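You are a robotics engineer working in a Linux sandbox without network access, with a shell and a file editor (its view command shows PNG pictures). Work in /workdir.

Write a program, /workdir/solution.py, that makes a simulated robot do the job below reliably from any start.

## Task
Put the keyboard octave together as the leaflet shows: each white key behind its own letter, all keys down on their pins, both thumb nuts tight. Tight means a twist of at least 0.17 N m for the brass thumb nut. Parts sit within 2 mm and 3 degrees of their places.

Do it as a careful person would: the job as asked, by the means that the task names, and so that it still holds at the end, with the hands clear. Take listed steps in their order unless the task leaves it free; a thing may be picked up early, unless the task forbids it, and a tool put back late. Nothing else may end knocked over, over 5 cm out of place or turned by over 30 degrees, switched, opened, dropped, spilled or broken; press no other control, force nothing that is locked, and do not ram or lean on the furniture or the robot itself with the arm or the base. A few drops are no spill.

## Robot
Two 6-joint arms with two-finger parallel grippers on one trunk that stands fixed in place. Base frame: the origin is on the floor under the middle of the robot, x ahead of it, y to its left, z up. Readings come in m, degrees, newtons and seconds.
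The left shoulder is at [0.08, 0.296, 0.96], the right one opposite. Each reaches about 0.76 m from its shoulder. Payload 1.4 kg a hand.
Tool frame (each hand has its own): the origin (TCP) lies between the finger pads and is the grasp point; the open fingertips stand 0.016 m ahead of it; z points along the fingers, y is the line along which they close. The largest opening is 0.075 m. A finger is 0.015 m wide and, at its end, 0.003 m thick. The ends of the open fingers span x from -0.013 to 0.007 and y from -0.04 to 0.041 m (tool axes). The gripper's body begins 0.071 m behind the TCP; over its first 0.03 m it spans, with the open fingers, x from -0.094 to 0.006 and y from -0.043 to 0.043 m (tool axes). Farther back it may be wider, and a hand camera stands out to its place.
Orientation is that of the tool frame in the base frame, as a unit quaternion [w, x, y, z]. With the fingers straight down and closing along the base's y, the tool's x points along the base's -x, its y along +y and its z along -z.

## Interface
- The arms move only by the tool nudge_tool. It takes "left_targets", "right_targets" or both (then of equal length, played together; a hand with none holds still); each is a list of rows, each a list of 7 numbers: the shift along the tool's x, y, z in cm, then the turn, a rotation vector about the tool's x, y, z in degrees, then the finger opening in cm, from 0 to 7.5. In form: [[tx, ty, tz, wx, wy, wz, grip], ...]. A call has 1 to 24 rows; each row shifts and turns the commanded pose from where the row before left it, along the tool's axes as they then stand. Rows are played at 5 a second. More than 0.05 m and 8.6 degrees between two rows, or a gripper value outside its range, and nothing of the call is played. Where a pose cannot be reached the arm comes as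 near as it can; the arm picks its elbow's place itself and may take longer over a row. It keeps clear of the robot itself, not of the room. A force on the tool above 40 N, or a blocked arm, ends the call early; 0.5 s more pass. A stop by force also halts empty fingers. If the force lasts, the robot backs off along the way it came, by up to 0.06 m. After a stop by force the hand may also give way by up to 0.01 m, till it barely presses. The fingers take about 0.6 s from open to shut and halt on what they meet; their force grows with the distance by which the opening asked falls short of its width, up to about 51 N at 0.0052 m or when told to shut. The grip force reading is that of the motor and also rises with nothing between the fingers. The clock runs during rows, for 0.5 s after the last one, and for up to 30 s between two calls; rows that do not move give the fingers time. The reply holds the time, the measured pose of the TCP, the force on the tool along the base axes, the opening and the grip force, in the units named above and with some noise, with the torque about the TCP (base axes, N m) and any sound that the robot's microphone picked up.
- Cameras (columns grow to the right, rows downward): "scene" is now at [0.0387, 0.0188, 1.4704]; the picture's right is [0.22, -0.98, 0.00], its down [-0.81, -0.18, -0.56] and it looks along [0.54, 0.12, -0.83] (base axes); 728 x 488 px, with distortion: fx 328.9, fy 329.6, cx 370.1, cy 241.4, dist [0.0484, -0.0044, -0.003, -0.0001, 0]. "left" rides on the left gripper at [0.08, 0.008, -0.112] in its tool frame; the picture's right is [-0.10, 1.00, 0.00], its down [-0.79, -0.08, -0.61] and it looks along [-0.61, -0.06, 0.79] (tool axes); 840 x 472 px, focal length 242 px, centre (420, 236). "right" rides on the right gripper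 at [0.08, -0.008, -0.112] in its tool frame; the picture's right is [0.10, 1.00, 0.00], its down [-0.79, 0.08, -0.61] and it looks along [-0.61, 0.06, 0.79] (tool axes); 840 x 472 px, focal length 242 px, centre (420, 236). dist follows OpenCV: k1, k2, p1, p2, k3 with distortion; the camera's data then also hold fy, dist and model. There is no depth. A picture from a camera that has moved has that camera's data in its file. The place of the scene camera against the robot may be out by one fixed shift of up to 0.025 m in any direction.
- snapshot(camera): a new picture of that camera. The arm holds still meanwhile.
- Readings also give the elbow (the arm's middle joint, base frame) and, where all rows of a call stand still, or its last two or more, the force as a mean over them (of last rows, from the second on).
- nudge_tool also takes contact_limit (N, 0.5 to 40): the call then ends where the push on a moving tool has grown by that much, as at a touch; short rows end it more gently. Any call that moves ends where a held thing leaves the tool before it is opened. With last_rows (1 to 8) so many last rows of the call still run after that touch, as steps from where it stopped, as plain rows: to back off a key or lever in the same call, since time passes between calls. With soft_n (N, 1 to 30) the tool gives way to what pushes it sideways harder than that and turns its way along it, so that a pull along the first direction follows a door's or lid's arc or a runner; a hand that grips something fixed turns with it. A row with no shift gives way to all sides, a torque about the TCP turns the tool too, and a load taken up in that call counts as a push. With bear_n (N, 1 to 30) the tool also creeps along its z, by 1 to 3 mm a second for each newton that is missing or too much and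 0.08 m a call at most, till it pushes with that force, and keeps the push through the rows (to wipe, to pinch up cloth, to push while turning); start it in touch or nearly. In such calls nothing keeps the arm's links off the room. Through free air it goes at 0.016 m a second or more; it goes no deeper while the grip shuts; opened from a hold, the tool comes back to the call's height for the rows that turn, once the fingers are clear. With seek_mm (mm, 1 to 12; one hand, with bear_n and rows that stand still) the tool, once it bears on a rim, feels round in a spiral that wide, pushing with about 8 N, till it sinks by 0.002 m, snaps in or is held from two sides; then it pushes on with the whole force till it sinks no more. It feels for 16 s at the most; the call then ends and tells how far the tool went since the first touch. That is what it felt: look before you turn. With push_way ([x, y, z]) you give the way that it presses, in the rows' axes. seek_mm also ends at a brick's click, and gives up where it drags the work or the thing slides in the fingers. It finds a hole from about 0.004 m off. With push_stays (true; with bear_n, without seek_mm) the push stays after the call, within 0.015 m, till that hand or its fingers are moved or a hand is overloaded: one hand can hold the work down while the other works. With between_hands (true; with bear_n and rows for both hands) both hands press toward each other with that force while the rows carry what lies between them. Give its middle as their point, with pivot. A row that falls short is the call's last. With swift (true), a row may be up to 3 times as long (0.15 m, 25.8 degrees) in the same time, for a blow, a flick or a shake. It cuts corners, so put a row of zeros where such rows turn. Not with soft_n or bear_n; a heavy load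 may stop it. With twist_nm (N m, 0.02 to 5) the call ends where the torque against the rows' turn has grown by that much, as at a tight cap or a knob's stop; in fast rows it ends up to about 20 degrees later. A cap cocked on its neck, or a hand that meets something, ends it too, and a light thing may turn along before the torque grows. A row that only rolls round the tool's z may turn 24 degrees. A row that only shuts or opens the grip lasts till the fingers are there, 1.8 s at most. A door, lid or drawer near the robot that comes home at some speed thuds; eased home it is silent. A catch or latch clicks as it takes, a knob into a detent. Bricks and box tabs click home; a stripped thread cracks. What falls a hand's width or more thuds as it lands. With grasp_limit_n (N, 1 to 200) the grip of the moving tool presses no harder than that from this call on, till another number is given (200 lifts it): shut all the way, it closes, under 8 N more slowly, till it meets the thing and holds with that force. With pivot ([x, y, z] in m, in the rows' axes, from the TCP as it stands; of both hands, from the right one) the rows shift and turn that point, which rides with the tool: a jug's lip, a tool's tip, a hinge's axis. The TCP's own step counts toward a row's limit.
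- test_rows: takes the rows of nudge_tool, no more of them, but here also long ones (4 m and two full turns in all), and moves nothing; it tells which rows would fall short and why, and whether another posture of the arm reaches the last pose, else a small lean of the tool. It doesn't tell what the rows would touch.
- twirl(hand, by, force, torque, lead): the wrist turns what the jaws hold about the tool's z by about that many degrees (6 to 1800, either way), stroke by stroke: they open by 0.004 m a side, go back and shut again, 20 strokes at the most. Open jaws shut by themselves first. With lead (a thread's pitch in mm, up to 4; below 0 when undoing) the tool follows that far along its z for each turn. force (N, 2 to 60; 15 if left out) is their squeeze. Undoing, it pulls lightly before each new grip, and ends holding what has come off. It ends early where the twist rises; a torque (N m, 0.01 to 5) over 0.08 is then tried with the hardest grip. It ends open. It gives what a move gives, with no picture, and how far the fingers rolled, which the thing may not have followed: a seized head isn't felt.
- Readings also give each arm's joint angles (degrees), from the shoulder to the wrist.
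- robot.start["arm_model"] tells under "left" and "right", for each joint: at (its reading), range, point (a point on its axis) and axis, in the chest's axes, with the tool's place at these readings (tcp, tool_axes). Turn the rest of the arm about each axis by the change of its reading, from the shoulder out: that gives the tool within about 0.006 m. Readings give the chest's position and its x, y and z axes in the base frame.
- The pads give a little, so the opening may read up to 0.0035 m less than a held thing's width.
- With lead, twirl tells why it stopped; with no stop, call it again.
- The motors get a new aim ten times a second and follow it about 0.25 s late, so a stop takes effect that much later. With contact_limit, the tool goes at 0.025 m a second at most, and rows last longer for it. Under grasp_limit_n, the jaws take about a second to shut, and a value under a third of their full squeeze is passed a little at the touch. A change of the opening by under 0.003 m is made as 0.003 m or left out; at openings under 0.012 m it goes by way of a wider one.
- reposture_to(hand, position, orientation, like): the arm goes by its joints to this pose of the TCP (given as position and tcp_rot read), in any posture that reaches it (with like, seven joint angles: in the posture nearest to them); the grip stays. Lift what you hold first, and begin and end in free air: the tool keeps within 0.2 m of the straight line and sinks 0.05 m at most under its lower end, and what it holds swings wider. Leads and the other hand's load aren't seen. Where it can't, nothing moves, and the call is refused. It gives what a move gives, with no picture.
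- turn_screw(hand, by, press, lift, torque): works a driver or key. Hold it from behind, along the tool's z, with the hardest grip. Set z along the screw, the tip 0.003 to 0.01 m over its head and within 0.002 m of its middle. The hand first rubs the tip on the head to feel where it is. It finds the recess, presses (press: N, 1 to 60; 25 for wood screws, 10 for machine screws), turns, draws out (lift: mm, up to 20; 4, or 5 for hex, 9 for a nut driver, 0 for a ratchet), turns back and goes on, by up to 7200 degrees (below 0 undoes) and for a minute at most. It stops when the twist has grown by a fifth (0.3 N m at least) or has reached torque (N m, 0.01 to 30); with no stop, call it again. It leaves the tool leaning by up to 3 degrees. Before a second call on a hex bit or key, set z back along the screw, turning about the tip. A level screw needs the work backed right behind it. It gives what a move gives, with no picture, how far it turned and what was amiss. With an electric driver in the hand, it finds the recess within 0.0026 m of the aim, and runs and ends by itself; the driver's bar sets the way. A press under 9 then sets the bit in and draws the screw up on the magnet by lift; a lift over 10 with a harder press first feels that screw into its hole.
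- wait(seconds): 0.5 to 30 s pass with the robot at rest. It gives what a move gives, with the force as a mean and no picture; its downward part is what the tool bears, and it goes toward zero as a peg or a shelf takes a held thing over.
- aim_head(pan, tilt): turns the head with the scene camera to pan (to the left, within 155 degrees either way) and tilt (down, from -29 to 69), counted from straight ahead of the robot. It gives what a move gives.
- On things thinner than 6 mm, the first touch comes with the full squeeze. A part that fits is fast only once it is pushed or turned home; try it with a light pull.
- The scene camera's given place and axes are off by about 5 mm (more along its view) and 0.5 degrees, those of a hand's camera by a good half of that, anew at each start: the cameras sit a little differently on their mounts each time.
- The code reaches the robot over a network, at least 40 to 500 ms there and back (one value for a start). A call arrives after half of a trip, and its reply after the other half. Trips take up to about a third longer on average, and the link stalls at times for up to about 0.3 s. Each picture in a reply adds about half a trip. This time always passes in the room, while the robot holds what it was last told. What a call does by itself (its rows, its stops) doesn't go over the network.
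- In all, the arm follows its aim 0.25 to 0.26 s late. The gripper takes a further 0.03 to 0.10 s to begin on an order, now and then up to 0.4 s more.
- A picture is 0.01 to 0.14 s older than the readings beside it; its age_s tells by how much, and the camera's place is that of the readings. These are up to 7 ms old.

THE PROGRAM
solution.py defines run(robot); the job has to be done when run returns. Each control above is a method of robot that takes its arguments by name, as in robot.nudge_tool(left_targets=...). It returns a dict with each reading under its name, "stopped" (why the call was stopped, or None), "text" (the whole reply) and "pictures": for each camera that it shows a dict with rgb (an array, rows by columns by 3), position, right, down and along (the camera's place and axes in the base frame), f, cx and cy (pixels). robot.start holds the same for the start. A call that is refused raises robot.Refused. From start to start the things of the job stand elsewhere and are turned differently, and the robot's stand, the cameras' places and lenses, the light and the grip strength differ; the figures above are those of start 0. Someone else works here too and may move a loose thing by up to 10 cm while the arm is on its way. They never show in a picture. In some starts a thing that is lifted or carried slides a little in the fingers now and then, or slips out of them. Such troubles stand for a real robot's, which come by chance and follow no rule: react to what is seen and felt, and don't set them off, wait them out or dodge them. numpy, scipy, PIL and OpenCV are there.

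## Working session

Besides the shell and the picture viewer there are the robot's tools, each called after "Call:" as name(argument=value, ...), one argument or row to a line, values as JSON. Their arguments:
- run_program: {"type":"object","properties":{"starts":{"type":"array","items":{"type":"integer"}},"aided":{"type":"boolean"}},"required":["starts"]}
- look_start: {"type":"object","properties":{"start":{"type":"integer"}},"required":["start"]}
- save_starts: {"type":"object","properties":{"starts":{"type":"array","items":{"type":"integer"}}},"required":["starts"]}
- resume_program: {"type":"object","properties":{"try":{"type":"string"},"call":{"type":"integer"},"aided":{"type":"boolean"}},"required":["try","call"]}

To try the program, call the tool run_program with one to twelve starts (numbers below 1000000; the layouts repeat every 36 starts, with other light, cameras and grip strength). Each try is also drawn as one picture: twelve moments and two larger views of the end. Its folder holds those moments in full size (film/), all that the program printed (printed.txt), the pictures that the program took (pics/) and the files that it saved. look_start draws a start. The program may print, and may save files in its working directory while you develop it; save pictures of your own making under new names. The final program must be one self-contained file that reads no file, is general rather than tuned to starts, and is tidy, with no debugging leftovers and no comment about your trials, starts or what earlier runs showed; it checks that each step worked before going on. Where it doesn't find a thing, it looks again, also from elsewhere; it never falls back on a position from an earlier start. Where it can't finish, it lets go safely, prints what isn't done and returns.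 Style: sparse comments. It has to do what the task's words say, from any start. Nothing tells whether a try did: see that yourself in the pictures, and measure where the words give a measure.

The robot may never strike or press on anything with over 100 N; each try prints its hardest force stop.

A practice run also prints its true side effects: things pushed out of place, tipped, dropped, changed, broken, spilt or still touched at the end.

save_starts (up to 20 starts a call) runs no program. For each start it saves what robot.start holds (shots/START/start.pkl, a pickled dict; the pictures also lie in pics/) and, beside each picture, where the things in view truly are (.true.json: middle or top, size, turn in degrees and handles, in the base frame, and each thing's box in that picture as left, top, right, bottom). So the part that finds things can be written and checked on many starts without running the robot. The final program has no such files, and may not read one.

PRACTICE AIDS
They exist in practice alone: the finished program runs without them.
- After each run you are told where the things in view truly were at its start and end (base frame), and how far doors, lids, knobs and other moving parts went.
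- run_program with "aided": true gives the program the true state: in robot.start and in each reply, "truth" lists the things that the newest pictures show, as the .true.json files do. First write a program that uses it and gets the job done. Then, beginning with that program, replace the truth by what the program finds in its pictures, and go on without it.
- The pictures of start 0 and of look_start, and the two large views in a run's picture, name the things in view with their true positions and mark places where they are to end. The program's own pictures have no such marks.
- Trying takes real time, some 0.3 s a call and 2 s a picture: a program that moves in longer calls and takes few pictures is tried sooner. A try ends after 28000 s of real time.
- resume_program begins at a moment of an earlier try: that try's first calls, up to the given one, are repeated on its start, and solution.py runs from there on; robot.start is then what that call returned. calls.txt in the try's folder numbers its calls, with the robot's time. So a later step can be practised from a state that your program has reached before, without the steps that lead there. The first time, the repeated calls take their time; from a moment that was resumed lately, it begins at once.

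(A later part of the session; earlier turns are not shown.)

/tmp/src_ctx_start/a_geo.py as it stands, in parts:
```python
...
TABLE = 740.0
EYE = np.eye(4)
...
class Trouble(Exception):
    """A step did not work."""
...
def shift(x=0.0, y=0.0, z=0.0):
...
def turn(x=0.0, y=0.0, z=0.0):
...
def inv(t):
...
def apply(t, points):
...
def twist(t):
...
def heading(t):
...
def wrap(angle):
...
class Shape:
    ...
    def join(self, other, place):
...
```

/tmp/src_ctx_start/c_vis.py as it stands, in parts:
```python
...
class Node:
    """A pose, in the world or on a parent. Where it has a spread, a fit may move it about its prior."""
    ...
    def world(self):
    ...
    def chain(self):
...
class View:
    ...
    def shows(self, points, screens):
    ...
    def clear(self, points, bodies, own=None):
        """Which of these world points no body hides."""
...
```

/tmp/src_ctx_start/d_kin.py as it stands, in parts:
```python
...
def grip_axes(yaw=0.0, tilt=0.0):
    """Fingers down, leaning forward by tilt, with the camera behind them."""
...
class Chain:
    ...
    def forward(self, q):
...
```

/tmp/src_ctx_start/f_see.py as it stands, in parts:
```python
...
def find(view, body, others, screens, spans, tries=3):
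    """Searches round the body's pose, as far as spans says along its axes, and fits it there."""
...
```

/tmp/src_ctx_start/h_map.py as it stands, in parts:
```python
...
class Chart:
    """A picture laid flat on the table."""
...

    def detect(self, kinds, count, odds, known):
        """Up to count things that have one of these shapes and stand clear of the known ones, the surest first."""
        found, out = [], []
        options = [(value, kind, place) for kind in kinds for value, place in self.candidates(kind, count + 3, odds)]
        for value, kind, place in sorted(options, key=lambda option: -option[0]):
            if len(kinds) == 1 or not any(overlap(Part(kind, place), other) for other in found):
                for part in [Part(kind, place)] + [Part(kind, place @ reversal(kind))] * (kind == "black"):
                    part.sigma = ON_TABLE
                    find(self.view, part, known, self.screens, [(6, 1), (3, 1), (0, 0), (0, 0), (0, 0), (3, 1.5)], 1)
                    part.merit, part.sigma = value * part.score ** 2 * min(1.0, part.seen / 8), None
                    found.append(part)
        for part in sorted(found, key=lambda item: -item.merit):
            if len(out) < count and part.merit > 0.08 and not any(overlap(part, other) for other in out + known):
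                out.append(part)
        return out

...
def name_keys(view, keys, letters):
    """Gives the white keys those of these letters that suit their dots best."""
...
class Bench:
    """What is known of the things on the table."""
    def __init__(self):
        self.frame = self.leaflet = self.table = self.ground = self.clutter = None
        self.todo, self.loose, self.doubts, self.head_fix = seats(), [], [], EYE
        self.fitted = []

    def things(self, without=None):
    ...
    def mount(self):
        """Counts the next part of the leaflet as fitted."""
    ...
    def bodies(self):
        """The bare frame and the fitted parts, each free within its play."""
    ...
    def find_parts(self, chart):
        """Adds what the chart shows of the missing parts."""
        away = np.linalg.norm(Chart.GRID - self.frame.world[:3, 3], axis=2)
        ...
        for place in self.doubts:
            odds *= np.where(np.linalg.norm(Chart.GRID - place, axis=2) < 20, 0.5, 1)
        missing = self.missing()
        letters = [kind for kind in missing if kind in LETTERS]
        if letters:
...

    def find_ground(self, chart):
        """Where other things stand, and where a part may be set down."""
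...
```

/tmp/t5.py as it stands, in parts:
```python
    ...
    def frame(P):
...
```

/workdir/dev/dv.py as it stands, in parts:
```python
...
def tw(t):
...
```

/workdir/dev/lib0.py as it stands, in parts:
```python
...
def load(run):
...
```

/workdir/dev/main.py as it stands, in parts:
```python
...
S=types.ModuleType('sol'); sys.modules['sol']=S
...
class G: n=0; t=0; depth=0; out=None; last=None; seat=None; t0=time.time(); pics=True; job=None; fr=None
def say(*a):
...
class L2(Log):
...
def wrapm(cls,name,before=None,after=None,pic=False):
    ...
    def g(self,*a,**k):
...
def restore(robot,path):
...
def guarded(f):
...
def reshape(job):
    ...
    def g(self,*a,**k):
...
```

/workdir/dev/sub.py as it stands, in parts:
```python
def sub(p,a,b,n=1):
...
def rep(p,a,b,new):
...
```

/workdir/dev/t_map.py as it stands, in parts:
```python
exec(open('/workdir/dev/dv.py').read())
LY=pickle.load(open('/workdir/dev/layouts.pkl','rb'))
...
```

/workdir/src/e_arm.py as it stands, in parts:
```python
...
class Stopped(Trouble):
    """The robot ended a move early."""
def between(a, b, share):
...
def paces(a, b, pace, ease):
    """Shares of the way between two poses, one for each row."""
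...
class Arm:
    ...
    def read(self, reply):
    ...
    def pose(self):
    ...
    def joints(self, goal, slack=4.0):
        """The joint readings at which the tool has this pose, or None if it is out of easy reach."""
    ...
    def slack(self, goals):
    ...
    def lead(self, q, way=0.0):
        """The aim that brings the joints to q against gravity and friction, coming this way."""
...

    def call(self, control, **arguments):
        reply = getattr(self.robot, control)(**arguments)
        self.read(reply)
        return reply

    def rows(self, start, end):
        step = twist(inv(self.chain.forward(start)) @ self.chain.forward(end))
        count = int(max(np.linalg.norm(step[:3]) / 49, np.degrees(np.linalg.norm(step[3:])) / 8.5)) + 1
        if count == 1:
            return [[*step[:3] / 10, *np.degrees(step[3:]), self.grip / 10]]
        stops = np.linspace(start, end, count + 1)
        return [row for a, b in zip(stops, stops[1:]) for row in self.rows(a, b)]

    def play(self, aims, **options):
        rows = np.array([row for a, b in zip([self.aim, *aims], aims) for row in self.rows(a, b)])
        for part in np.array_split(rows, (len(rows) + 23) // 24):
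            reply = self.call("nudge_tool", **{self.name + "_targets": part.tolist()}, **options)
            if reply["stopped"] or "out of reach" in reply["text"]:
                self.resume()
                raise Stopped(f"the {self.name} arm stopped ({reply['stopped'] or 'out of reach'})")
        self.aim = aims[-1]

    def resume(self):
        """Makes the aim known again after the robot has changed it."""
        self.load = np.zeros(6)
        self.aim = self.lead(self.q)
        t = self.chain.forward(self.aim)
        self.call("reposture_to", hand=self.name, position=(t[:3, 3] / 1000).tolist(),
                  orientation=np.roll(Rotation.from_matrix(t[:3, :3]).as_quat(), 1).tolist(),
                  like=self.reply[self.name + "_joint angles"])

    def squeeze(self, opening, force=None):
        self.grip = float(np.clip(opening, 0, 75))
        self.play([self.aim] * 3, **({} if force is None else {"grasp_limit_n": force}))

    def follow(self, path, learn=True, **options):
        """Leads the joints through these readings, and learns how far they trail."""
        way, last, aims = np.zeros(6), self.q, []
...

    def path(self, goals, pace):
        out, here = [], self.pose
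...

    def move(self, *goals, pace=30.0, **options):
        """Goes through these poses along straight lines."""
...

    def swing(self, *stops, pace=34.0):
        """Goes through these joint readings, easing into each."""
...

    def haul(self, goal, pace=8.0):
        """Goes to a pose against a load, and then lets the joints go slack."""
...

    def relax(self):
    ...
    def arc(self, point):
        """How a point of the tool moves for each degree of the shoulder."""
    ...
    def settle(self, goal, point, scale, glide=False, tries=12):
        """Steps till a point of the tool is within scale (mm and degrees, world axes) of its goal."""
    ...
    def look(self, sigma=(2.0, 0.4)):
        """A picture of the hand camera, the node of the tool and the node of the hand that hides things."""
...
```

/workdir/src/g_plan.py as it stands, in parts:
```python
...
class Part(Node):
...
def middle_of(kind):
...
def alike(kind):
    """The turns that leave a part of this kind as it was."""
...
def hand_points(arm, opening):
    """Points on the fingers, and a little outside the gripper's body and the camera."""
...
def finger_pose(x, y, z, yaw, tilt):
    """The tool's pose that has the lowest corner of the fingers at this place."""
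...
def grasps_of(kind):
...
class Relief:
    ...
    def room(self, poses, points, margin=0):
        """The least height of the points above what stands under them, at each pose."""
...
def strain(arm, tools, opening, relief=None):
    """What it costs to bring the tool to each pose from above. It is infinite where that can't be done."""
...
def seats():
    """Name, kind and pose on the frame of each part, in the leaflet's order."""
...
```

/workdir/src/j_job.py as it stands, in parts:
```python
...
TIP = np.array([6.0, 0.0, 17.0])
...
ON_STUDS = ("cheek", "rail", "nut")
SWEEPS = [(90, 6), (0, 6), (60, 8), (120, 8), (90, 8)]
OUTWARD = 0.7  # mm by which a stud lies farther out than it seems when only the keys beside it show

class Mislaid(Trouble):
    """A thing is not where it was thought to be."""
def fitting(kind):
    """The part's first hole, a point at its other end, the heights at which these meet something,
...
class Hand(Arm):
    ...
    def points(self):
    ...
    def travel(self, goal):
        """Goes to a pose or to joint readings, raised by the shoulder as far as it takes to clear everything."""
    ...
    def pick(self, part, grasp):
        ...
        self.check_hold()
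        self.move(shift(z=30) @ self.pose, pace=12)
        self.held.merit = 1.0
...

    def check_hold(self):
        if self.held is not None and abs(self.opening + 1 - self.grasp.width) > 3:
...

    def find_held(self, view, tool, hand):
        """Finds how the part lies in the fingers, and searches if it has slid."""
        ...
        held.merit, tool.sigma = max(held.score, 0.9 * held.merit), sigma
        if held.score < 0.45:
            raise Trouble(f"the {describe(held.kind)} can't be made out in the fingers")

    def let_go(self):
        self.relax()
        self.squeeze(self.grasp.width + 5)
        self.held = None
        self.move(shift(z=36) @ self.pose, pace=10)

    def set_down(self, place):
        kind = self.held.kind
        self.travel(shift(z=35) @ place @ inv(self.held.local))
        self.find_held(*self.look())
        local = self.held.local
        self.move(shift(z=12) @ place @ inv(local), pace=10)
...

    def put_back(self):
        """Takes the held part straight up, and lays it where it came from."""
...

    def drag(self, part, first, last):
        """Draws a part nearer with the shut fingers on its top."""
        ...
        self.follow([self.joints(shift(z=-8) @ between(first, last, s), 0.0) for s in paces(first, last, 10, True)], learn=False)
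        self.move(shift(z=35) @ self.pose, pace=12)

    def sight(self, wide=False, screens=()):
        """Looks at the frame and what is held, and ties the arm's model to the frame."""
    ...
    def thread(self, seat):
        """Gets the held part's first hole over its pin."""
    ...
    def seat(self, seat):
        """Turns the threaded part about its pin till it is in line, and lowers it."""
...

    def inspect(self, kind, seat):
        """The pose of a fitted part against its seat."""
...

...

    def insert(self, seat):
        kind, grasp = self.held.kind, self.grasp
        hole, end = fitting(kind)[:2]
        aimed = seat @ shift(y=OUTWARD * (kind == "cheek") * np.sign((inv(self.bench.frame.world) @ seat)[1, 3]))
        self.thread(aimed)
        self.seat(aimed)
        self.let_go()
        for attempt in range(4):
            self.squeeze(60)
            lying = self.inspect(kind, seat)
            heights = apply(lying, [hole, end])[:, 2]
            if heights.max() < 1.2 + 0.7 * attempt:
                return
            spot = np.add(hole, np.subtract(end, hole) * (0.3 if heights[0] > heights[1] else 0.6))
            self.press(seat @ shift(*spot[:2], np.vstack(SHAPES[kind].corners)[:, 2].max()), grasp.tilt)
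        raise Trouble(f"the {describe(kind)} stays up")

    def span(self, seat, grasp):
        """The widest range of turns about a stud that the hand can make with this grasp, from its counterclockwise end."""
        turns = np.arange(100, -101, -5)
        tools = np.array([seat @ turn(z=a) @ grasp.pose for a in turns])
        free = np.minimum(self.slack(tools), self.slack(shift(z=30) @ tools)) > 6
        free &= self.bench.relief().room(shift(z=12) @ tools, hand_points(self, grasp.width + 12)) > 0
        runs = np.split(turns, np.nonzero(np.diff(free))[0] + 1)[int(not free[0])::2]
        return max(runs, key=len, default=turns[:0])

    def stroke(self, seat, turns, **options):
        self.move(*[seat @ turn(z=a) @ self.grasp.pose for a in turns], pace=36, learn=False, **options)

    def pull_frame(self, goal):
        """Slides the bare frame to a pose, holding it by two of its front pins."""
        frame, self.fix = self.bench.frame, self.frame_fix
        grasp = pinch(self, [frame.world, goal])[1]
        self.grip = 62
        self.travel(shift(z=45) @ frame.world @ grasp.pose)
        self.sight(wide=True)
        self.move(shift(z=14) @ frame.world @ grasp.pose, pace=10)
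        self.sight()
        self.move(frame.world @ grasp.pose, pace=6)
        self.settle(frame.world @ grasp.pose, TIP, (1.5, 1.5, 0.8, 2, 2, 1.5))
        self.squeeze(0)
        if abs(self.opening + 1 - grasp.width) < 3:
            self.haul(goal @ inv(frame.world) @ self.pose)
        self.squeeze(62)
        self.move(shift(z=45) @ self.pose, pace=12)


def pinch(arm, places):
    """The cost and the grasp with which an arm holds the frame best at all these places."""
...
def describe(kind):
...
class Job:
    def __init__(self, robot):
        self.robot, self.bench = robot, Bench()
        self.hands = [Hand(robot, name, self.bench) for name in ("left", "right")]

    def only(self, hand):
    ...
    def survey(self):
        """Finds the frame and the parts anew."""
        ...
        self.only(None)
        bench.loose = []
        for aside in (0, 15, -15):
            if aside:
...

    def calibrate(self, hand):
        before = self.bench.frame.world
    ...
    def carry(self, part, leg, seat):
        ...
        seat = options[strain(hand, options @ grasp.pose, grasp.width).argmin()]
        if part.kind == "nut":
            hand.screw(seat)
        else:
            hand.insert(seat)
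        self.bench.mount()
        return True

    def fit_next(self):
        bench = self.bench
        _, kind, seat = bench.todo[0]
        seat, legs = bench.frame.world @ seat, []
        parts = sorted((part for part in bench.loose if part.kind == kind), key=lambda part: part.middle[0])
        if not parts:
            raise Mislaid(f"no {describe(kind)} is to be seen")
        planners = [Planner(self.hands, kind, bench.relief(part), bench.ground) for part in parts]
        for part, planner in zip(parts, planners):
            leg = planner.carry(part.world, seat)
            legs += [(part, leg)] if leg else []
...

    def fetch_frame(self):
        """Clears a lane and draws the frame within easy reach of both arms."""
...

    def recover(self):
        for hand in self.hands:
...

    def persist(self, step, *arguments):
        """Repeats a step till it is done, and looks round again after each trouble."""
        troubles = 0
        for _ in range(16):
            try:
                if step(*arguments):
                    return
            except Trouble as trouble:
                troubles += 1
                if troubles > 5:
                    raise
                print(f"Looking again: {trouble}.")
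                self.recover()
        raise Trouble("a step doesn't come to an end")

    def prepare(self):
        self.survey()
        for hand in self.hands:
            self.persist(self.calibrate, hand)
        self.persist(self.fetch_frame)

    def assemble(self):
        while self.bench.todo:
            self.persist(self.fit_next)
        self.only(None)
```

```bash
cd /workdir; cat dev/sub.py; cat > /tmp/e1.py <<'E'
import sys; sys.path.insert(0,'/workdir/dev')
from sub import *
A='src/e_arm.py'; J='src/j_job.py'; M='src/h_map.py'
rep(A,'    def call(self','    def squeeze(','''    def call(self, control, **arguments):
        """The reply of a control, or None if it is refused."""
        try:
            self.read(getattr(self.robot, control)(**arguments))
        except self.robot.Refused:
            return None
        return self.reply

    def rows(self, start, end, size):
        step = twist(inv(self.chain.forward(start)) @ self.chain.forward(end))
        count = int(max(np.linalg.norm(step[:3]) / 49, np.degrees(np.linalg.norm(step[3:])) / 8.5) / size) + 1
        if count == 1:
            return [[*step[:3] / 10, *np.degrees(step[3:]), self.grip / 10]]
        stops = np.linspace(start, end, count + 1)
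        return [row for a, b in zip(stops, stops[1:]) for row in self.rows(a, b, size)]

    def play(self, aims, **options):
        size = 3 if options.get("swift") else 1
        rows = np.array([row for a, b in zip([self.aim, *aims], aims) for row in self.rows(a, b, size)])
        for part in np.array_split(rows, (len(rows) + 23) // 24):
            reply = self.call("nudge_tool", **{self.name + "_targets": part.tolist()}, **options)
            if not reply or reply["stopped"] or "out of reach" in reply["text"]:
                self.resume()
                raise Stopped(f"the {self.name} arm stopped ({reply and reply['stopped'] or 'out of reach'})")
        self.aim = aims[-1]

    def resume(self):
        """Makes the aim known again after the robot has changed it."""
        self.load = np.zeros(6)
        self.aim = self.lead(self.q)
        t = self.chain.forward(self.aim)
        if not self.call("reposture_to", hand=self.name, position=(t[:3, 3] / 1000).tolist(),
                         orientation=np.roll(Rotation.from_matrix(t[:3, :3]).as_quat(), 1).tolist(),
                         like=self.reply[self.name + "_joint angles"]):
            self.aim = self.q

''')
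sub(A,'''    def squeeze(self, opening, force=None):
        self.grip = float(np.clip(opening, 0, 75))
        self.play([self.aim] * 3, **({} if force is None else {"grasp_limit_n": force}))
''','''    def squeeze(self, opening):
        self.grip = float(np.clip(opening, 0, 75))
        self.play([self.aim] * 3)
''')
sub(A,'''    def haul(self''','''    def rise(self, height, pace=12.0):
        """Goes straight up, or by the shoulder where that is out of reach."""
        goal = shift(z=height) @ self.pose
        if self.joints(goal, 1.5) is None or self.chain.slack(self.q) < 1.5:
            self.swing(self.q + np.eye(6)[1] * height / self.arc(np.zeros(3))[2], pace=pace)
        else:
            self.move(goal, pace=pace)

    def haul(self''')
sub(J,'self.move(shift(z=30) @ self.pose, pace=12)','self.rise(30)')
sub(J,'self.move(shift(z=36) @ self.pose, pace=10)','self.rise(36, 10)')
sub(J,'self.move(shift(z=35) @ self.pose, pace=12)','self.rise(35)')
sub(J,'self.move(shift(z=45) @ self.pose, pace=12)','self.rise(45)')
rep(J,'    def check_hold(','    def find_held(','''    def grips(self):
        return abs(self.opening + 1 - self.grasp.width) < 3

    def check_hold(self):
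        if self.held is not None and not self.grips():
            kind, self.held = self.held.kind, None
            raise Mislaid(f"the {describe(kind)} is not between the fingers")

''')
sub(J,'''    def set_down(self, place):
        kind = self.held.kind
        self.travel(shift(z=35) @ place @ inv(self.held.local))
        self.find_held(*self.look())
''','''    def set_down(self, place):
        kind = self.held.kind
        self.travel(shift(z=35) @ place @ inv(self.held.local))
        self.find_held(*self.look(), least=0.0)
''')
sub(J,'def find_held(self, view, tool, hand):','def find_held(self, view, tool, hand, least=0.45):')
sub(J,'if held.score < 0.45:','if held.score < least:')
rep(J,'    def put_back(','    def drag(','''    def withdraw(self):
        """Lays what is held where it came from, and takes the open fingers clear."""
        if self.held is not None and self.grips():
            self.rise(np.clip(TABLE + 85 - (self.pose @ self.held.local)[2, 3], 1, 70), 8)
            place, self.fix = self.origin
            self.set_down(place)
        elif not self.parked:
            self.held = None
            self.squeeze(max(self.grip, self.opening + 6))
            self.rise(40)

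''')
rep(J,'    def inspect(','    def pull_frame(','''    def insert(self, seat):
        kind = self.held.kind
        aimed = seat @ shift(y=OUTWARD * (kind == "cheek") * np.sign((inv(self.bench.frame.world) @ seat)[1, 3]))
        self.thread(aimed)
        if kind != "nut":
            self.seat(aimed)

    def inspect(self, kind, seat, wide=False):
        """The pose of the part fitted last against its seat."""
        part = Part(kind, seat)
        part.sigma = np.r_[1, 1, 4, np.radians([1, 3, 1])]
        view, hand = self.sight(wide, [Node(seat, part.shape, margin=3.0)])
        find(view, part, self.bench.bodies()[:-1], [hand], [(0, 0), (0, 0), (10, 1), (0, 0), (5, 1), (0, 0)])
        if part.score < 0.5:
            raise Mislaid(f"the {describe(kind)} is not on its seat")
        return inv(seat) @ part.world

    def press(self, point):
        """Pushes down on a point with the shut fingers."""
        yaw = heading(self.bench.frame.world)
        ways = [(aside, tilt) for aside in (0, -20, 20, -40, 40) for tilt in range(12, 50, 6)]
        goals = np.array([finger_pose(*point, yaw + aside, tilt) for aside, tilt in ways])
        goal = goals[np.argmin(strain(self, goals, 0) + [abs(aside) / 60 + tilt / 40 for aside, tilt in ways])]
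        self.travel(shift(z=30) @ goal)
        self.sight(wide=True)
        self.squeeze(0)
        self.move(shift(z=16) @ goal, pace=12)
        self.settle(shift(z=16) @ goal, TIP, (2, 1, 2, 3, 3, 3), tries=6)
        self.move(shift(z=-16) @ goal, pace=5, learn=False)
        self.move(shift(z=36) @ goal, pace=12)

    def confirm(self, kind, seat):
        """Makes sure that the part fitted last is down, and presses it if it isn't."""
        hole, end = fitting(kind)[:2]
        self.grip, self.fix, wide = 60, self.frame_fix, self.parked
        if wide:
            self.travel(shift(z=np.random.default_rng().uniform(25, 40)) @ seat @ self.grasp.pose)
        for attempt in range(4):
            self.squeeze(60)
            heights = apply(self.inspect(kind, seat, wide), [hole, end])[:, 2]
            if heights.max() < (2.0 if kind in ON_STUDS else 1.3) + 0.5 * attempt:
                return True
            spot = np.add(hole, np.subtract(end, hole) * (0.3 if heights[0] > heights[1] else 0.6))
            self.press(apply(seat, (*spot[:2], np.vstack(SHAPES[kind].corners)[:, 2].max())))
        raise Trouble(f"the {describe(kind)} stays up")

    def span(self, seat, grasp, relief):
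        """The widest range of turns about a stud that the hand can make with this grasp, from its counterclockwise end."""
        turns = np.arange(110, -111, -5)
        tools = np.array([seat @ turn(z=a) @ grasp.pose for a in turns])
        free = np.minimum(self.slack(tools), self.slack(shift(z=30) @ tools)) > 6
        free &= relief.room(shift(z=8) @ tools, hand_points(self, NUT_GAP)) > 0
        runs = np.split(turns, np.nonzero(np.diff(free))[0] + 1)[int(not free[0])::2]
        return max(runs, key=len, default=turns[:1])

    def stroke(self, place, first, last, pace, **options):
        turns = np.linspace(first, last, int(abs(last - first) / pace) + 2)[1:]
        turns = np.r_[turns[:-1], last + (first - last) / len(turns) * np.array([0.4, 0.1, 0])]
        self.follow(self.reachable([place @ turn(z=a) @ self.grasp.pose for a in turns]), False, swift=True, **options)

    def twist_at(self, place):
        """The clockwise twist about the upright axis of a place, with the friction of the joints."""
        return self.moment[2] + np.cross((self.pose - place)[:3, 3] / 1000, self.force)[2]

    def wrench(self, place, last, idle):
        """Turns the held nut on in small steps, and tells how much twist it has taken beyond the idle one."""
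        now, felt = heading(inv(place) @ self.pose @ inv(self.grasp.pose)), [0.0, 0.0]
        for angle in np.arange(now - 2.5, max(last, now - 45), -2.5):
            q, onward = self.reachable([place @ turn(z=a) @ self.grasp.pose for a in (angle, angle - 1)])
            self.play([self.lead(q, np.sign(onward - q))] * 4)
            felt = sorted(felt + [(self.twist_at(place) - idle) * self.grips()])
            if felt[-2] > TWIST:
                break
        self.relax()
        return felt[-2]

    def tighten(self, seat, grasp, first, last):
        """Turns a nut down stroke by stroke, till it lies on the rail and takes the twist."""
        self.grasp, self.grip, self.fix, idle = grasp, NUT_GAP, self.frame_fix, [0.1]
        self.travel(seat @ shift(z=28) @ turn(z=first) @ grasp.pose)
        height = self.inspect("nut", seat, True)[2, 3]
        self.move(seat @ shift(z=height + 2) @ turn(z=first) @ grasp.pose, pace=10)
        for count in range(int(9 * 360 / (first - last))):
            if count % 4 == 0:
                height = self.inspect("nut", seat)[2, 3]
            place = seat @ shift(z=max(height - 0.5, 0))
            self.settle(place @ turn(z=first) @ grasp.pose, TIP, (1.8, 1.8, 1.5, 2, 2, 6), tries=3)
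            self.squeeze(0)
            if not self.grips():
                raise Mislaid("the thumb nut is not between the fingers")
            try:
                self.stroke(place, first, last, 16 if height > 1.5 else 11, twist_nm=0.25)
                idle.append(self.twist_at(place))
            except Stopped:
                if self.wrench(place, last, np.median(idle)) > 0.75 * TWIST:
                    break
            height = max(height - (first - last) / 360 * THREAD, 0)
            self.squeeze(NUT_GAP)
            self.stroke(seat @ shift(z=height + 1), heading(inv(seat) @ self.pose @ inv(grasp.pose)), first, 22)
        else:
            raise Trouble("the thumb nut doesn't get tight")
        self.squeeze(NUT_GAP)
        height = self.inspect("nut", seat)[2, 3]
        self.rise(36)
        if height > 2:
            raise Trouble("the thumb nut jams before it is down")
        return True

''')
sub(J,'if abs(self.opening + 1 - grasp.width) < 3:\n            self.haul','if self.grips():\n            self.haul')
sub(J,'''        grasp = pinch(self, [frame.world, goal])[1]
''','''        grasp = self.grasp = pinch(self, [frame.world, goal])[1]
''')
sub(J,'OUTWARD = 0.7','NUT_GAP, THREAD, TWIST = 40.0, 1.0, 0.32\nOUTWARD = 0.7')
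rep(A,'    def path(self','    def move(','''    def reachable(self, poses):
        path = [self.joints(goal, 1.0) for goal in poses]
        if any(q is None for q in path):
            raise Trouble(f"the {self.name} arm can't reach along its way")
        return path

    def path(self, goals, pace):
        return self.reachable([between(here, goal, share) for here, goal in zip([self.pose, *goals], goals)
                               for share in paces(here, goal, pace, goal is goals[-1])])

''')
sub(J,'''        if part.kind == "nut":
            hand.screw(seat)
        else:
            hand.insert(seat)
        self.bench.mount()
        return True
''','''        hand.insert(seat)
        self.bench.mount()
        self.last = hand, inv(self.bench.frame.world) @ seat
        hand.let_go()
        return True
''')
sub(J,'''        self.robot, self.bench = robot, Bench()
''','''        self.robot, self.bench, self.last, self.done = robot, Bench(), None, 0
''')
sub(J,'''    def fit_next(self):
        bench = self.bench
''','''    def fit_next(self):
        bench = self.bench
        if len(bench.fitted) > self.done:
            return True
''')
sub(J,'''        self.relax()
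        self.squeeze(self.grasp.width + 5)
        self.held = None
''','''        self.held = None
        self.relax()
        self.squeeze(self.grasp.width + 5)
''')
sub(J,'''        if not parts:
            raise Mislaid(f"no {describe(kind)} is to be seen")
''','''        if not parts:
            if self.scan(kind):
                return False
            raise Mislaid(f"no {describe(kind)} is to be seen")
''')
sub(J,'''    def fetch_frame(self):''','''    def finish(self):
        """Sees the part fitted last home."""
        (kind, seat), (hand, turned), frame = self.bench.fitted[-1], self.last, self.bench.frame.world
        if kind != "nut":
            return self.only(hand).confirm(kind, frame @ turned)
        relief = self.bench.relief()
        options = [(arm.span(frame @ seat, grasp, relief), arm, grasp) for arm in self.hands for grasp in grasps_of(kind) if grasp.final]
        turns, hand, grasp = max(options, key=lambda option: len(option[0]) - 8 * option[2].cost)
        if len(turns) < 8:
            raise Trouble("the thumb nut is out of reach")
        return self.only(hand).tighten(frame @ seat, grasp, turns[0], turns[-1])

    def fetch_frame(self):''')
sub(J,'''    def calibrate(self, hand):''','''    def scan(self, kind):
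        """Looks the table over with the hand cameras till a part of this kind shows."""
        for hand, bearing in [(hand, side * angle) for angle in (-25, 0, 20) for hand, side in zip(self.hands, (1, -1))]:
            self.only(hand).fix, hand.grip = EYE, 75
            hand.travel(shift(*hand.chain.points[0][:2], TABLE) @ turn(z=bearing) @ shift(430, 0, 200) @ grip_axes(0, 25))
            view, _, screen = hand.look()
            self.bench.find_parts(Chart(view, [screen]))
            if any(part.kind == kind for part in self.bench.loose):
                return True
        return False

    def calibrate(self, hand):''')
sub(J,'''        bench.loose = []
''','''        bench.memory, bench.loose = bench.loose, []
''')
i=open(J).read().index('    def recover(self):')
s=open(J).read()[:i]+'''    def persist(self, step, *arguments):
        """Repeats a step till it is done, and looks round again after each trouble."""
        troubles, upset = 0, False
        for _ in range(20):
            try:
                if upset:
                    for hand in self.hands:
                        hand.withdraw()
                    self.survey()
                upset = False
                if step(*arguments):
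                    return
            except Trouble as trouble:
                troubles, upset = troubles + 1, True
                if troubles > 6:
                    raise
                print(f"Looking again: {trouble}.")
        raise Trouble("a step doesn't come to an end")

    def prepare(self):
        self.survey()
        for hand in self.hands:
            self.persist(self.calibrate, hand)
        self.persist(self.fetch_frame)

    def assemble(self):
        while self.done < len(seats()):
            self.persist(self.fit_next)
            self.persist(self.finish)
            self.done += 1
        self.only(None)

    def give_up(self):
        for hand in self.hands:
            for action in (hand.withdraw, hand.withdraw, hand.park):
                with suppress(Trouble):
                    action()


def run(robot):
    job = Job(robot)
    try:
        job.prepare()
        job.assemble()
        print("The keyboard octave is together, and both thumb nuts are tight.")
    except Trouble as trouble:
        job.give_up()
        print(f"Stopped because {trouble}. Not done: {', '.join(name for name, _, _ in seats()[job.done:])}.")
'''
open(J,'w').write(s)
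sub(M,'''    def detect(self, kinds, count, odds, known):''','''    def detect(self, kinds, count, odds, known, memory=()):''')
sub(M,'''        for value, kind, place in sorted(options''','''        options += [(0.36, part.kind, part.world) for part in memory]
        for value, kind, place in sorted(options''')
sub(M,'''        self.fitted = []
''','''        self.fitted, self.memory = [], []
''')
rep(M,'        missing = self.missing()\n','    def find_ground','''        if self.clutter is not None:
            odds *= np.where(self.clutter > 0, 0.6, 1)
        missing = self.missing()
        memory = [part for part in self.memory if all(np.linalg.norm(part.middle - place) > 20 for place in self.doubts)]
        letters = [kind for kind in missing if kind in LETTERS]
        if letters:
            keys = chart.detect("CDE", len(letters), odds, self.things(), [part for part in memory if part.kind in letters])
            self.loose += name_keys(chart.view, keys, letters)
        for kind in ("black", "rail", "cheek", "nut"):
            if kind in missing:
                self.loose += chart.detect([kind], missing.count(kind), odds, self.things(), [p for p in memory if p.kind == kind])

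''')
E
python /tmp/e1.py; head -20 src/a_geo.py; cat dev/t_map.py; ls shots | wc -l; ls shots/0 shots/0/pics
```

```text
def sub(p,a,b,n=1):
    p='/workdir/src/'+p; s=open(p).read(); assert a in s,(p,a); open(p,'w').write(s.replace(a,b,n))
def rep(p,a,b,new):
    p='/workdir/src/'+p; s=open(p).read(); i=s.index(a); j=s.index(b,i+1) if b else len(s); open(p,'w').write(s[:i]+new+s[j:])
"""Assembles the keyboard octave. Lengths are in mm and poses are 4 x 4 matrices unless a name says otherwise."""
import cv2
import numpy as np
from scipy.optimize import linear_sum_assignment
from scipy.spatial import ConvexHull, cKDTree
from scipy.spatial.transform import Rotation

TABLE = 740.0
EYE = np.eye(4)
UP = np.array([0.0, 0.0, 1.0])


class Trouble(Exception):
    """A step did not work."""


# ---------------------------------------------------------------- geometry

def rot(vector):
    return cv2.Rodrigues(np.asarray(vector, float))[0]
exec(open('/workdir/dev/dv.py').read())
LY=pickle.load(open('/workdir/dev/layouts.pkl','rb'))
ims=[]
for s in map(int,sys.argv[1:]):
    t0=time.time()
    st=pickle.load(open('/workdir/shots/%d/start.pkl'%s,'rb')); c,F,tp=LY[s]
    v=View(st['pictures']['scene'],Node(c)); ch=Chart(v); al=np.ones(Relief.SIZE,bool)
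    fr=ch.detect(['frame'],1,al,[]); o='%d '%s
    if not fr: print(s,'no frame'); continue
    fr=fr[0]; o+='frame %.2f %s'%(fr.merit,tw(inv(F)@fr.world)[[0,1,5]].round(0))
    lf=ch.candidates('leaflet',1,al); o+=' leaf %.2f %s'%(lf[0][0],tw(inv(F)@lf[0][1])[[0,1,5]].round(0)) if lf else ' noleaf'
    known=[fr]; al=~footprint(fr)&(Chart.GRID[...,0]>F[0,3]-245)
    for kinds,n in (('CDE',7),(['black'],5),(['rail'],1),(['cheek'],2),(['nut'],2)):
        ps=ch.detect(kinds,n+2,al,known); o+='\n   %s:'%kinds[0]
        for p in ps:
            d=[(np.linalg.norm(p.middle-apply(T,middle_of(LETTERS[k] if k in range(7) else k))),k,T) for k,T in tp if k!='frame' and (k==p.kind or(k in range(7) and p.kind in LETTERS))]
            dd,k,T=min(d,key=lambda x:x[0]) if d else (99,0,0)
            if dd<12:
                known.append(p); o+=' %.2f/%.1f(%.0f,%.0f)'%(p.merit,p.score,dd,wrap((heading(p.world)-heading(T))*len(alike(p.kind)))/len(alike(p.kind)))
                if p.kind in LETTERS: q=ch.dot(p); o+='%s%.0f'%(LETTERS[k],wrap(np.degrees(np.arctan2(q[1],q[0])-np.arctan2(*DOTS[LETTERS[k]][::-1]))))
            else: o+=' X%.2f/%.1f@%d,%d'%(p.merit,p.score,*apply(inv(F),p.middle)[:2])
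    print(o,'edge',ch.front_edge(fr,known[1:]),'%.0fs'%(time.time()-t0),flush=True)
38
shots/0:
pics
start.pkl

shots/0/pics:
000_left.json
000_left.png
000_left.true.json
000_right.json
000_right.png
000_right.true.json
000_scene.json
000_scene.png
000_scene.true.jsonTraceback (most recent call last):
  File "/tmp/e1.py", line 4, in <module>
    rep(A,'    def call(self','    def squeeze(','''    def call(self, control, **arguments):
    ~~~^^^^^^^^^^^^^^^^^^^^^^^^^^^^^^^^^^^^^^^^^^^^^^^^^^^^^^^^^^^^^^^^^^^^^^^^^^^^^^^^^^^^^^
            """The reply of a control, or None if it is refused."""
            ^^^^^^^^^^^^^^^^^^^^^^^^^^^^^^^^^^^^^^^^^^^^^^^^^^^^^^^
    ...<33 lines>...
    
    
    ''')
    ^^^^
  File "/workdir/dev/sub.py", line 4, in rep
    p='/workdir/src/'+p; s=open(p).read(); i=s.index(a); j=s.index(b,i+1) if b else len(s); open(p,'w').write(s[:i]+new+s[j:])
                           ~~~~^^^
FileNotFoundError: [Errno 2] No such file or directory: '/workdir/src/src/e_arm.py'
```

```bash
cd /workdir; sed -i "s#A='src/e_arm.py'; J='src/j_job.py'; M='src/h_map.py'#A='e_arm.py'; J='j_job.py'; M='h_map.py'#; s#open(J)#open('src/'+J)#g; s#open(J,'w')#open('src/'+J,'w')#" /tmp/e1.py; python /tmp/e1.py && sed -i '1a from contextlib import suppress\n' src/a_geo.py; cat > dev/t_map.py <<'E'
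exec(open('/workdir/dev/main.py').read())
LY=pickle.load(open('/workdir/dev/layouts.pkl','rb'))
class R:
    def __init__(s,st): s.start=st; s.aims=0
    def snapshot(s,camera): return s.start
    def aim_head(s,**k): s.aims+=1
G.out=open('/dev/null','w')
for s in map(int,sys.argv[1:]):
    t0=time.time()
    st=pickle.load(open('/workdir/shots/%d/start.pkl'%s,'rb')); c,F,tp=LY[s]
    r=R(st); job=S.Job(r)
    for h in job.hands: h.parked=True
    try: job.survey()
    except S.Trouble as e: print(s,e); continue
    b=job.bench; A=b.frame.world@S.inv(F); o='%d fr %.2f %s'%(s,b.frame.score,tw(S.inv(F)@b.frame.world)[[0,1,5]].round(0)); low={}
    for p in b.loose:
        d=[(np.linalg.norm(p.middle-S.apply(A@T,S.middle_of(p.kind))),S.wrap((S.heading(p.world)-S.heading(T))*len(S.alike(p.kind)))/len(S.alike(p.kind))) for k,T in tp if k!='frame' and (k==p.kind or(k in range(7) and p.kind==S.LETTERS[k]))]
        dd,a=min(d) if d else (99,0)
        if dd>12 or abs(a)>8 and p.kind!='nut': o+=' X%s %.2f@%d,%d(%d,%d)'%(p.kind,p.merit,*S.apply(S.inv(F),p.middle)[:2],dd,a)
        elif p.kind not in S.LETTERS: low[p.kind]=min(low.get(p.kind,9),p.merit)
    print(o,'| miss',b.missing(),'|',' '.join('%s %.2f'%x for x in low.items()),'leaf',b.leaflet is not None,'%.0fs'%(time.time()-t0),flush=True)
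E
(python dev/t_map.py $(seq 0 2 35) > /tmp/m0.txt 2>&1 &  python dev/t_map.py $(seq 1 2 35) > /tmp/m1.txt 2>&1; wait); sort -n /tmp/m0.txt /tmp/m1.txt
```

```text
0 fr 0.91 [3. 9. 0.] XF 0.00@167,-165(460,84) XG 0.00@132,234(47,-3) Xnut 0.26@56,-319(74,0) | miss ['D', 'E'] | black 0.38 rail 0.54 cheek 0.40 nut 0.33 leaf True 24s
1 fr 0.92 [ 8. 12. -0.] Xnut 0.14@45,-253(96,9) | miss [] | black 0.34 rail 0.47 cheek 0.46 nut 0.21 leaf True 12s
2 fr 0.87 [-4. 12.  0.] XG 0.00@160,168(150,93) XA 0.00@159,-64(269,98) Xblack 0.16@-26,-138(119,-1) Xblack 0.08@-98,325(442,-167) | miss ['D', 'black', 'cheek', 'nut', 'nut'] | black 0.34 rail 0.54 cheek 0.12 leaf True 30s
3 fr 0.88 [-16.  22.   1.] XE 0.00@128,-81(527,66) Xblack 0.20@-155,-139(20,-11) Xblack 0.14@-25,-110(129,165) | miss ['D', 'cheek', 'nut', 'nut'] | black 0.31 rail 0.40 cheek 0.08 leaf True 26s
4 fr 0.82 [-23.  18.  -0.] Xnut 0.71@-35,-289(117,9) | miss ['D'] | black 0.37 rail 0.51 cheek 0.24 nut 0.65 leaf True 25s
5 fr 0.70 [-22.  -9.   0.] XB 0.00@156,-19(431,-88) Xblack 0.15@83,345(573,-178) Xblack 0.09@-42,313(498,-172) Xcheek 0.10@114,57(246,-86) Xcheek 0.10@113,-67(136,-83) | miss ['D', 'black', 'black', 'black', 'rail', 'nut'] | nut 0.37 leaf True 29s
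6 fr 0.66 [18.  1.  0.] XA 0.00@195,-107(293,-93) XG 0.00@196,-140(376,104) Xnut 0.35@30,-258(109,0) | miss [] | black 0.37 rail 0.49 cheek 0.34 nut 0.30 leaf True 12s
7 fr 0.82 [15. -6.  0.] Xblack 0.22@56,-232(113,-19) Xblack 0.16@123,-240(181,177) Xnut 0.38@-41,-255(54,0) | miss ['G', 'cheek'] | black 0.26 rail 0.36 cheek 0.22 nut 0.31 leaf True 26s
8 fr 0.87 [-11.  13.  -1.] Xblack 0.36@-163,-151(6,176) Xblack 0.14@-88,-167(62,177) Xcheek 0.09@-30,-123(73,-6) Xnut 0.10@-135,-507(214,-7) Xnut 0.10@27,-489(165,-7) | miss ['cheek'] | black 0.25 rail 0.46 leaf True 19s
9 fr 0.77 [-13.  -4.  -0.] XA 0.00@-45,222(125,-161) XG 0.00@170,-138(385,95) XD 0.00@171,47(252,81) Xnut 0.20@68,-350(84,-1) | miss [] | black 0.39 rail 0.61 cheek 0.20 nut 0.35 leaf True 13s
10 fr 0.86 [-5. 22. -1.] Xnut 0.14@101,-275(160,-2) | miss [] | black 0.38 rail 0.47 cheek 0.45 nut 0.38 leaf True 13s
11 fr 0.95 [ -1. -21.  -0.] Xnut 0.22@19,-347(125,-2) | miss [] | black 0.30 rail 0.46 cheek 0.35 nut 0.29 leaf True 13s
12 fr 0.52 [ -5. -14.  -0.] XA 0.00@-113,273(214,9) XE 0.00@-142,347(21,0) XD 0.00@67,309(20,0) XB 0.00@-124,240(17,-4) XC 0.00@172,84(323,91) Xblack 0.24@-96,-346(17,0) Xblack 0.12@52,249(482,167) Xblack 0.11@-15,-257(133,152) Xblack 0.11@-69,226(419,34) Xblack 0.10@-113,-265(41,0) Xrail 0.26@-174,26(20,0) Xcheek 0.09@130,47(288,-85) Xnut 0.30@-37,-264(18,2) Xnut 0.09@-126,-521(254,3) | miss ['F', 'G', 'cheek'] |  leaf True 28s
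13 fr 0.89 [ 9. 16. -0.] Xnut 0.21@-34,-316(55,2) | miss [] | black 0.30 rail 0.47 cheek 0.29 nut 0.23 leaf True 12s
14 fr 0.58 [ 18. -20.   0.] XB 0.00@-121,295(25,0) XF 0.00@-121,176(25,0) XE 0.00@-59,356(25,0) XD 0.00@87,288(25,0) XG 0.00@185,-126(99,0) XA 0.00@186,63(127,-93) XC 0.00@-102,228(25,0) Xblack 0.39@-148,-147(24,0) Xblack 0.39@-101,-202(24,0) Xblack 0.33@-94,-242(16,-5) Xblack 0.14@-51,-157(84,174) Xblack 0.11@11,257(459,-33) Xrail 0.48@-155,23(25,0) Xnut 0.08@72,-505(182,9) Xcheek 0.09@-95,-177(150,-36) | miss ['cheek', 'nut'] |  leaf True 19s
15 fr 0.73 [ 3. 12. -0.] XG 0.00@189,-128(395,93) XC 0.00@166,-155(502,-99) Xcheek 0.09@-28,-385(12,0) Xnut 0.27@130,-228(155,2) | miss ['A'] | black 0.44 rail 0.44 cheek 0.43 nut 0.40 leaf True 25s
16 fr 0.92 [-19.   4.  -0.] Xnut 0.09@9,-306(71,3) | miss [] | black 0.32 rail 0.40 cheek 0.33 nut 0.17 leaf True 12s
17 fr 0.68 [-11.   8.  -0.] XG 0.00@43,163(65,3) XA 0.00@142,6(188,-91) Xblack 0.16@16,-122(175,-177) Xblack 0.12@-76,-284(38,0) Xnut 0.12@231,-141(307,8) | miss ['cheek'] | black 0.27 rail 0.37 cheek 0.44 nut 0.52 leaf True 17s
18 fr 0.84 [-4. 23.  1.] XG 0.00@177,-75(351,-81) XD 0.00@-82,353(142,11) XE 0.00@177,18(429,-103) Xnut 0.66@29,-249(90,-8) | miss [] | black 0.44 rail 0.48 cheek 0.43 nut 0.65 leaf True 12s
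19 fr 0.88 [ -9. -24.  -0.] Xblack 0.24@-27,-271(103,138) Xnut 0.39@-57,-297(124,-7) | miss ['cheek', 'nut'] | black 0.34 rail 0.28 cheek 0.10 leaf True 19s
20 fr 0.57 [ -4. -29.   1.] XE 0.00@-89,333(20,0) XF 0.00@-134,145(20,0) XB 0.00@-148,272(20,0) XC 0.00@71,276(204,10) XG 0.00@162,-71(288,-96) XD 0.00@248,-179(475,-11) Xblack 0.39@-158,-183(19,0) Xblack 0.34@-117,-223(18,0) Xblack 0.29@-120,-277(18,0) Xblack 0.26@-26,-402(18,0) Xblack 0.26@3,-176(136,-171) Xrail 0.50@-174,-41(19,0) Xnut 0.34@-24,-352(19,-6) | miss ['A', 'cheek', 'cheek', 'nut'] |  leaf True 27s
21 fr 0.88 [-11. -13.   1.] XG 0.00@168,-152(382,95) XE 0.00@174,265(282,-19) Xnut 0.17@36,-321(89,9) | miss ['D', 'cheek'] | black 0.38 rail 0.57 cheek 0.60 nut 0.29 leaf True 27s
22 fr 0.83 [-9. -2. -0.] XG 0.00@41,221(0,8) XE 0.00@156,55(381,89) Xblack 0.14@-40,202(368,-165) Xblack 0.12@-1,377(547,9) Xblack 0.10@85,193(406,9) Xcheek 0.19@130,-109(25,0) Xnut 0.33@-22,-289(136,2) Xblack 0.10@-18,-214(116,-16) | miss ['D'] | black 0.28 rail 0.41 cheek 0.15 nut 0.32 leaf True 25s
23 fr 0.83 [2. 8. 1.] XG 0.00@161,-83(329,90) Xblack 0.14@-84,136(308,2) | miss ['C', 'D', 'A', 'cheek', 'nut', 'nut'] | black 0.26 rail 0.47 cheek 0.46 leaf True 27s
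24 fr 0.85 [ -4. -19.   1.] XA 0.00@168,-93(251,-95) Xblack 0.16@-5,127(330,-162) | miss ['D', 'cheek', 'nut', 'nut'] | black 0.33 rail 0.48 cheek 0.42 leaf True 26s
25 fr 0.79 [-7. 12. -0.] XA 0.00@-125,288(192,-3) XG 0.00@165,-118(386,-88) XC 0.00@156,59(357,95) Xblack 0.18@8,139(328,19) Xblack 0.16@46,-190(162,177) Xcheek 0.12@-55,163(358,-24) Xcheek 0.11@128,-98(113,69) Xnut 0.08@-126,-513(257,-8) | miss ['B'] | black 0.28 rail 0.28 nut 0.20 leaf True 25s
26 fr 0.89 [-14.  -3.   1.] XD 0.00@-71,326(157,-178) XE 0.00@156,106(321,-89) XG 0.00@162,-137(377,101) XA 0.00@114,157(65,179) Xblack 0.16@72,-188(214,-6) Xcheek 0.14@60,-158(25,0) | miss ['B', 'cheek', 'nut', 'nut'] | black 0.41 rail 0.52 leaf True 27s
27 fr 0.90 [-9. -5. -0.] Xblack 0.16@143,-386(302,-22) Xblack 0.15@-164,-357(8,-179) | miss ['nut', 'nut'] | black 0.15 rail 0.47 cheek 0.34 leaf True 17s
28 fr 0.69 [10. -7. -0.] XG 0.00@191,-33(282,109) XA 0.00@184,-12(202,-102) Xblack 0.10@29,275(459,-5) Xblack 0.10@-111,-219(40,3) Xblack 0.10@132,-61(270,-3) Xcheek 0.10@148,17(64,0) Xcheek 0.09@-186,-197(232,-8) Xnut 0.37@-4,-333(122,5) | miss ['D'] | black 0.32 rail 0.64 nut 0.15 leaf True 24s
29 fr 0.84 [12. 14. -0.] Xblack 0.20@-34,-124(71,160) | miss ['cheek', 'cheek', 'nut'] | black 0.26 rail 0.46 nut 0.10 leaf True 19s
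30 fr 0.74 [ 9. 14. -0.] XG 0.00@167,-2(262,-98) XA 0.00@175,-97(291,111) Xnut 0.34@153,-239(191,3) | miss [] | black 0.37 rail 0.56 cheek 0.11 nut 0.57 leaf True 12s
31 fr 0.91 [-9. 10.  0.] | miss ['nut'] | black 0.26 rail 0.38 cheek 0.17 nut 0.13 leaf True 16s
32 fr 0.85 [11.  0.  0.] XG 0.00@179,-125(370,91) Xnut 0.46@-36,-201(134,-9) | miss [] | black 0.40 rail 0.59 cheek 0.46 nut 0.48 leaf True 12s
33 fr 0.90 [-6.  6. -0.] XG 0.00@163,-129(379,96) Xcheek 0.16@32,-158(13,0) Xnut 0.61@-30,-298(60,5) | miss ['D', 'A'] | black 0.39 rail 0.47 cheek 0.49 nut 0.63 leaf True 24s
34 fr 0.86 [13. -6.  0.] XD 0.00@187,-79(375,-109) Xblack 0.14@80,336(534,3) Xblack 0.12@31,-144(136,173) Xblack 0.10@32,149(343,13) | miss ['A', 'cheek', 'cheek', 'nut'] | black 0.30 rail 0.41 nut 0.43 leaf True 26s
35 fr 0.76 [-6. -0.  0.] XC 0.00@104,311(248,6) XG 0.00@177,-195(446,97) XB 0.00@163,-79(450,104) XD 0.00@160,-242(558,-91) XA 0.00@-119,267(201,-20) Xnut 0.40@-34,-313(130,-1) | miss ['cheek'] | black 0.34 rail 0.37 cheek 0.30 nut 0.22 leaf True 17s
```

```bash
cd /workdir; cat >> dev/main.py <<'E'
wrapm(H,'tighten',lambda h,seat,g,a,b:'%s tilt %d %d..%d'%(h.name,g.tilt,a,b),lambda h,r,*a:'real %.0f'%(time.time()-G.t0))
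wrapm(H,'wrench',None,lambda h,r,place,last,idle:'%.2f idle %.2f at %.0f'%(r,idle,S.heading(S.inv(place)@h.pose@S.inv(h.grasp.pose))))
wrapm(H,'stroke',None,lambda h,r,place,a,b,*x,**k:'%s tq %.2f open %.1f'%(tw(S.inv(place@S.turn(z=b))@h.pose@S.inv(h.grasp.pose)),h.twist_at(place),h.opening))
wrapm(J,'scan',lambda j,k:k,lambda j,r,k:' '.join(map(P,j.bench.loose)))
wrapm(H,'withdraw',None,None)
def main(robot):
    job=S.Job(L2(robot)); G.job=job
    try: job.prepare(); job.assemble(); print('DONE real %.0f'%(time.time()-G.t0))
    except S.Trouble as e: say(traceback.format_exc()); print('GAVE UP at',job.done,e); job.give_up()
    except Exception as e: say(traceback.format_exc()); print('CRASH at',job.done,repr(e))
E
cat > solution.py <<'E'
exec(open('/workdir/dev/main.py').read())
def run(robot):
    job=reshape(restore(robot,'/workdir/runs/022_start0/ck0684.pkl')); G.n=742; G.limit=742+500
    b=job.bench; b.memory=[]
    for h in job.hands: h.read(robot.start)
    h=job.hands[1]; h.parked=False; h.grip=60; h.resume(); b.mount(); job.done=len(b.fitted); job.survey()
    guarded(job.assemble)
E
```

```text
(no output)
```

Call:
resume_program(
  try="022_start0",
  call=742,
)

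```text
start 0: the program ran to its end; ended at 1699 s after 267 calls; force stops 0; side effects: none; picture: runs/027_start0/film.png
truly, at the start (base frame, m): red dot key middle [0.486, 0.339, 0.748], turned -93.0 degrees; orange dot key middle [0.681, 0.434, 0.748], turned -81.0 degrees; yellow dot key middle [0.511, 0.456, 0.748], turned -101.0 degrees; green dot key middle [0.462, 0.292, 0.748], turned -90.0 degrees; teal dot key middle [0.682, 0.342, 0.748], turned -85.0 degrees; blue dot key middle [0.65, 0.278, 0.748], turned -89.0 degrees; purple dot key middle [0.461, 0.397, 0.748], turned -87.0 degrees; black key middle [0.491, -0.05, 0.754], turned -94.0 degrees; black key middle [0.454, -0.094, 0.754], turned -89.0 degrees; black key middle [0.454, -0.139, 0.754], turned -84.0 degrees; black key middle [0.508, -0.177, 0.754], turned -93.0 degrees; black key middle [0.469, -0.217, 0.754], turned -99.0 degrees; cheek block middle [0.708, -0.191, 0.751], turned 8.0 degrees; cheek block middle [0.564, -0.273, 0.751], turned -80.0 degrees; stop rail middle [0.425, 0.15, 0.746], turned -90.0 degrees; brass thumb nut middle [0.607, -0.151, 0.747], turned -90.0 degrees
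truly, at the end (base frame, m): red dot key middle [0.464, 0.174, 0.773], turned -94.0 degrees; orange dot key middle [0.463, 0.15, 0.773], turned -94.0 degrees; yellow dot key middle [0.461, 0.126, 0.773], turned -94.0 degrees; green dot key middle [0.46, 0.103, 0.773], turned -94.0 degrees; teal dot key middle [0.458, 0.08, 0.773], turned -94.0 degrees; blue dot key middle [0.456, 0.056, 0.773], turned -94.0 degrees; purple dot key middle [0.454, 0.033, 0.773], turned -94.0 degrees; black key middle [0.48, 0.066, 0.779], turned -94.0 degrees; black key middle [0.488, 0.163, 0.779], turned -94.0 degrees; black key middle [0.485, 0.133, 0.779], turned -94.0 degrees; black key middle [0.478, 0.04, 0.779], turned -94.0 degrees; black key middle [0.482, 0.093, 0.779], turned -94.0 degrees; cheek block middle [0.458, 0.005, 0.772], turned 86.0 degrees; cheek block middle [0.472, 0.2, 0.772], turned 86.0 degrees; stop rail middle [0.525, 0.098, 0.788], turned -94.0 degrees; brass thumb nut middle [0.532, 0.195, 0.801], turned -43.0 degrees
```

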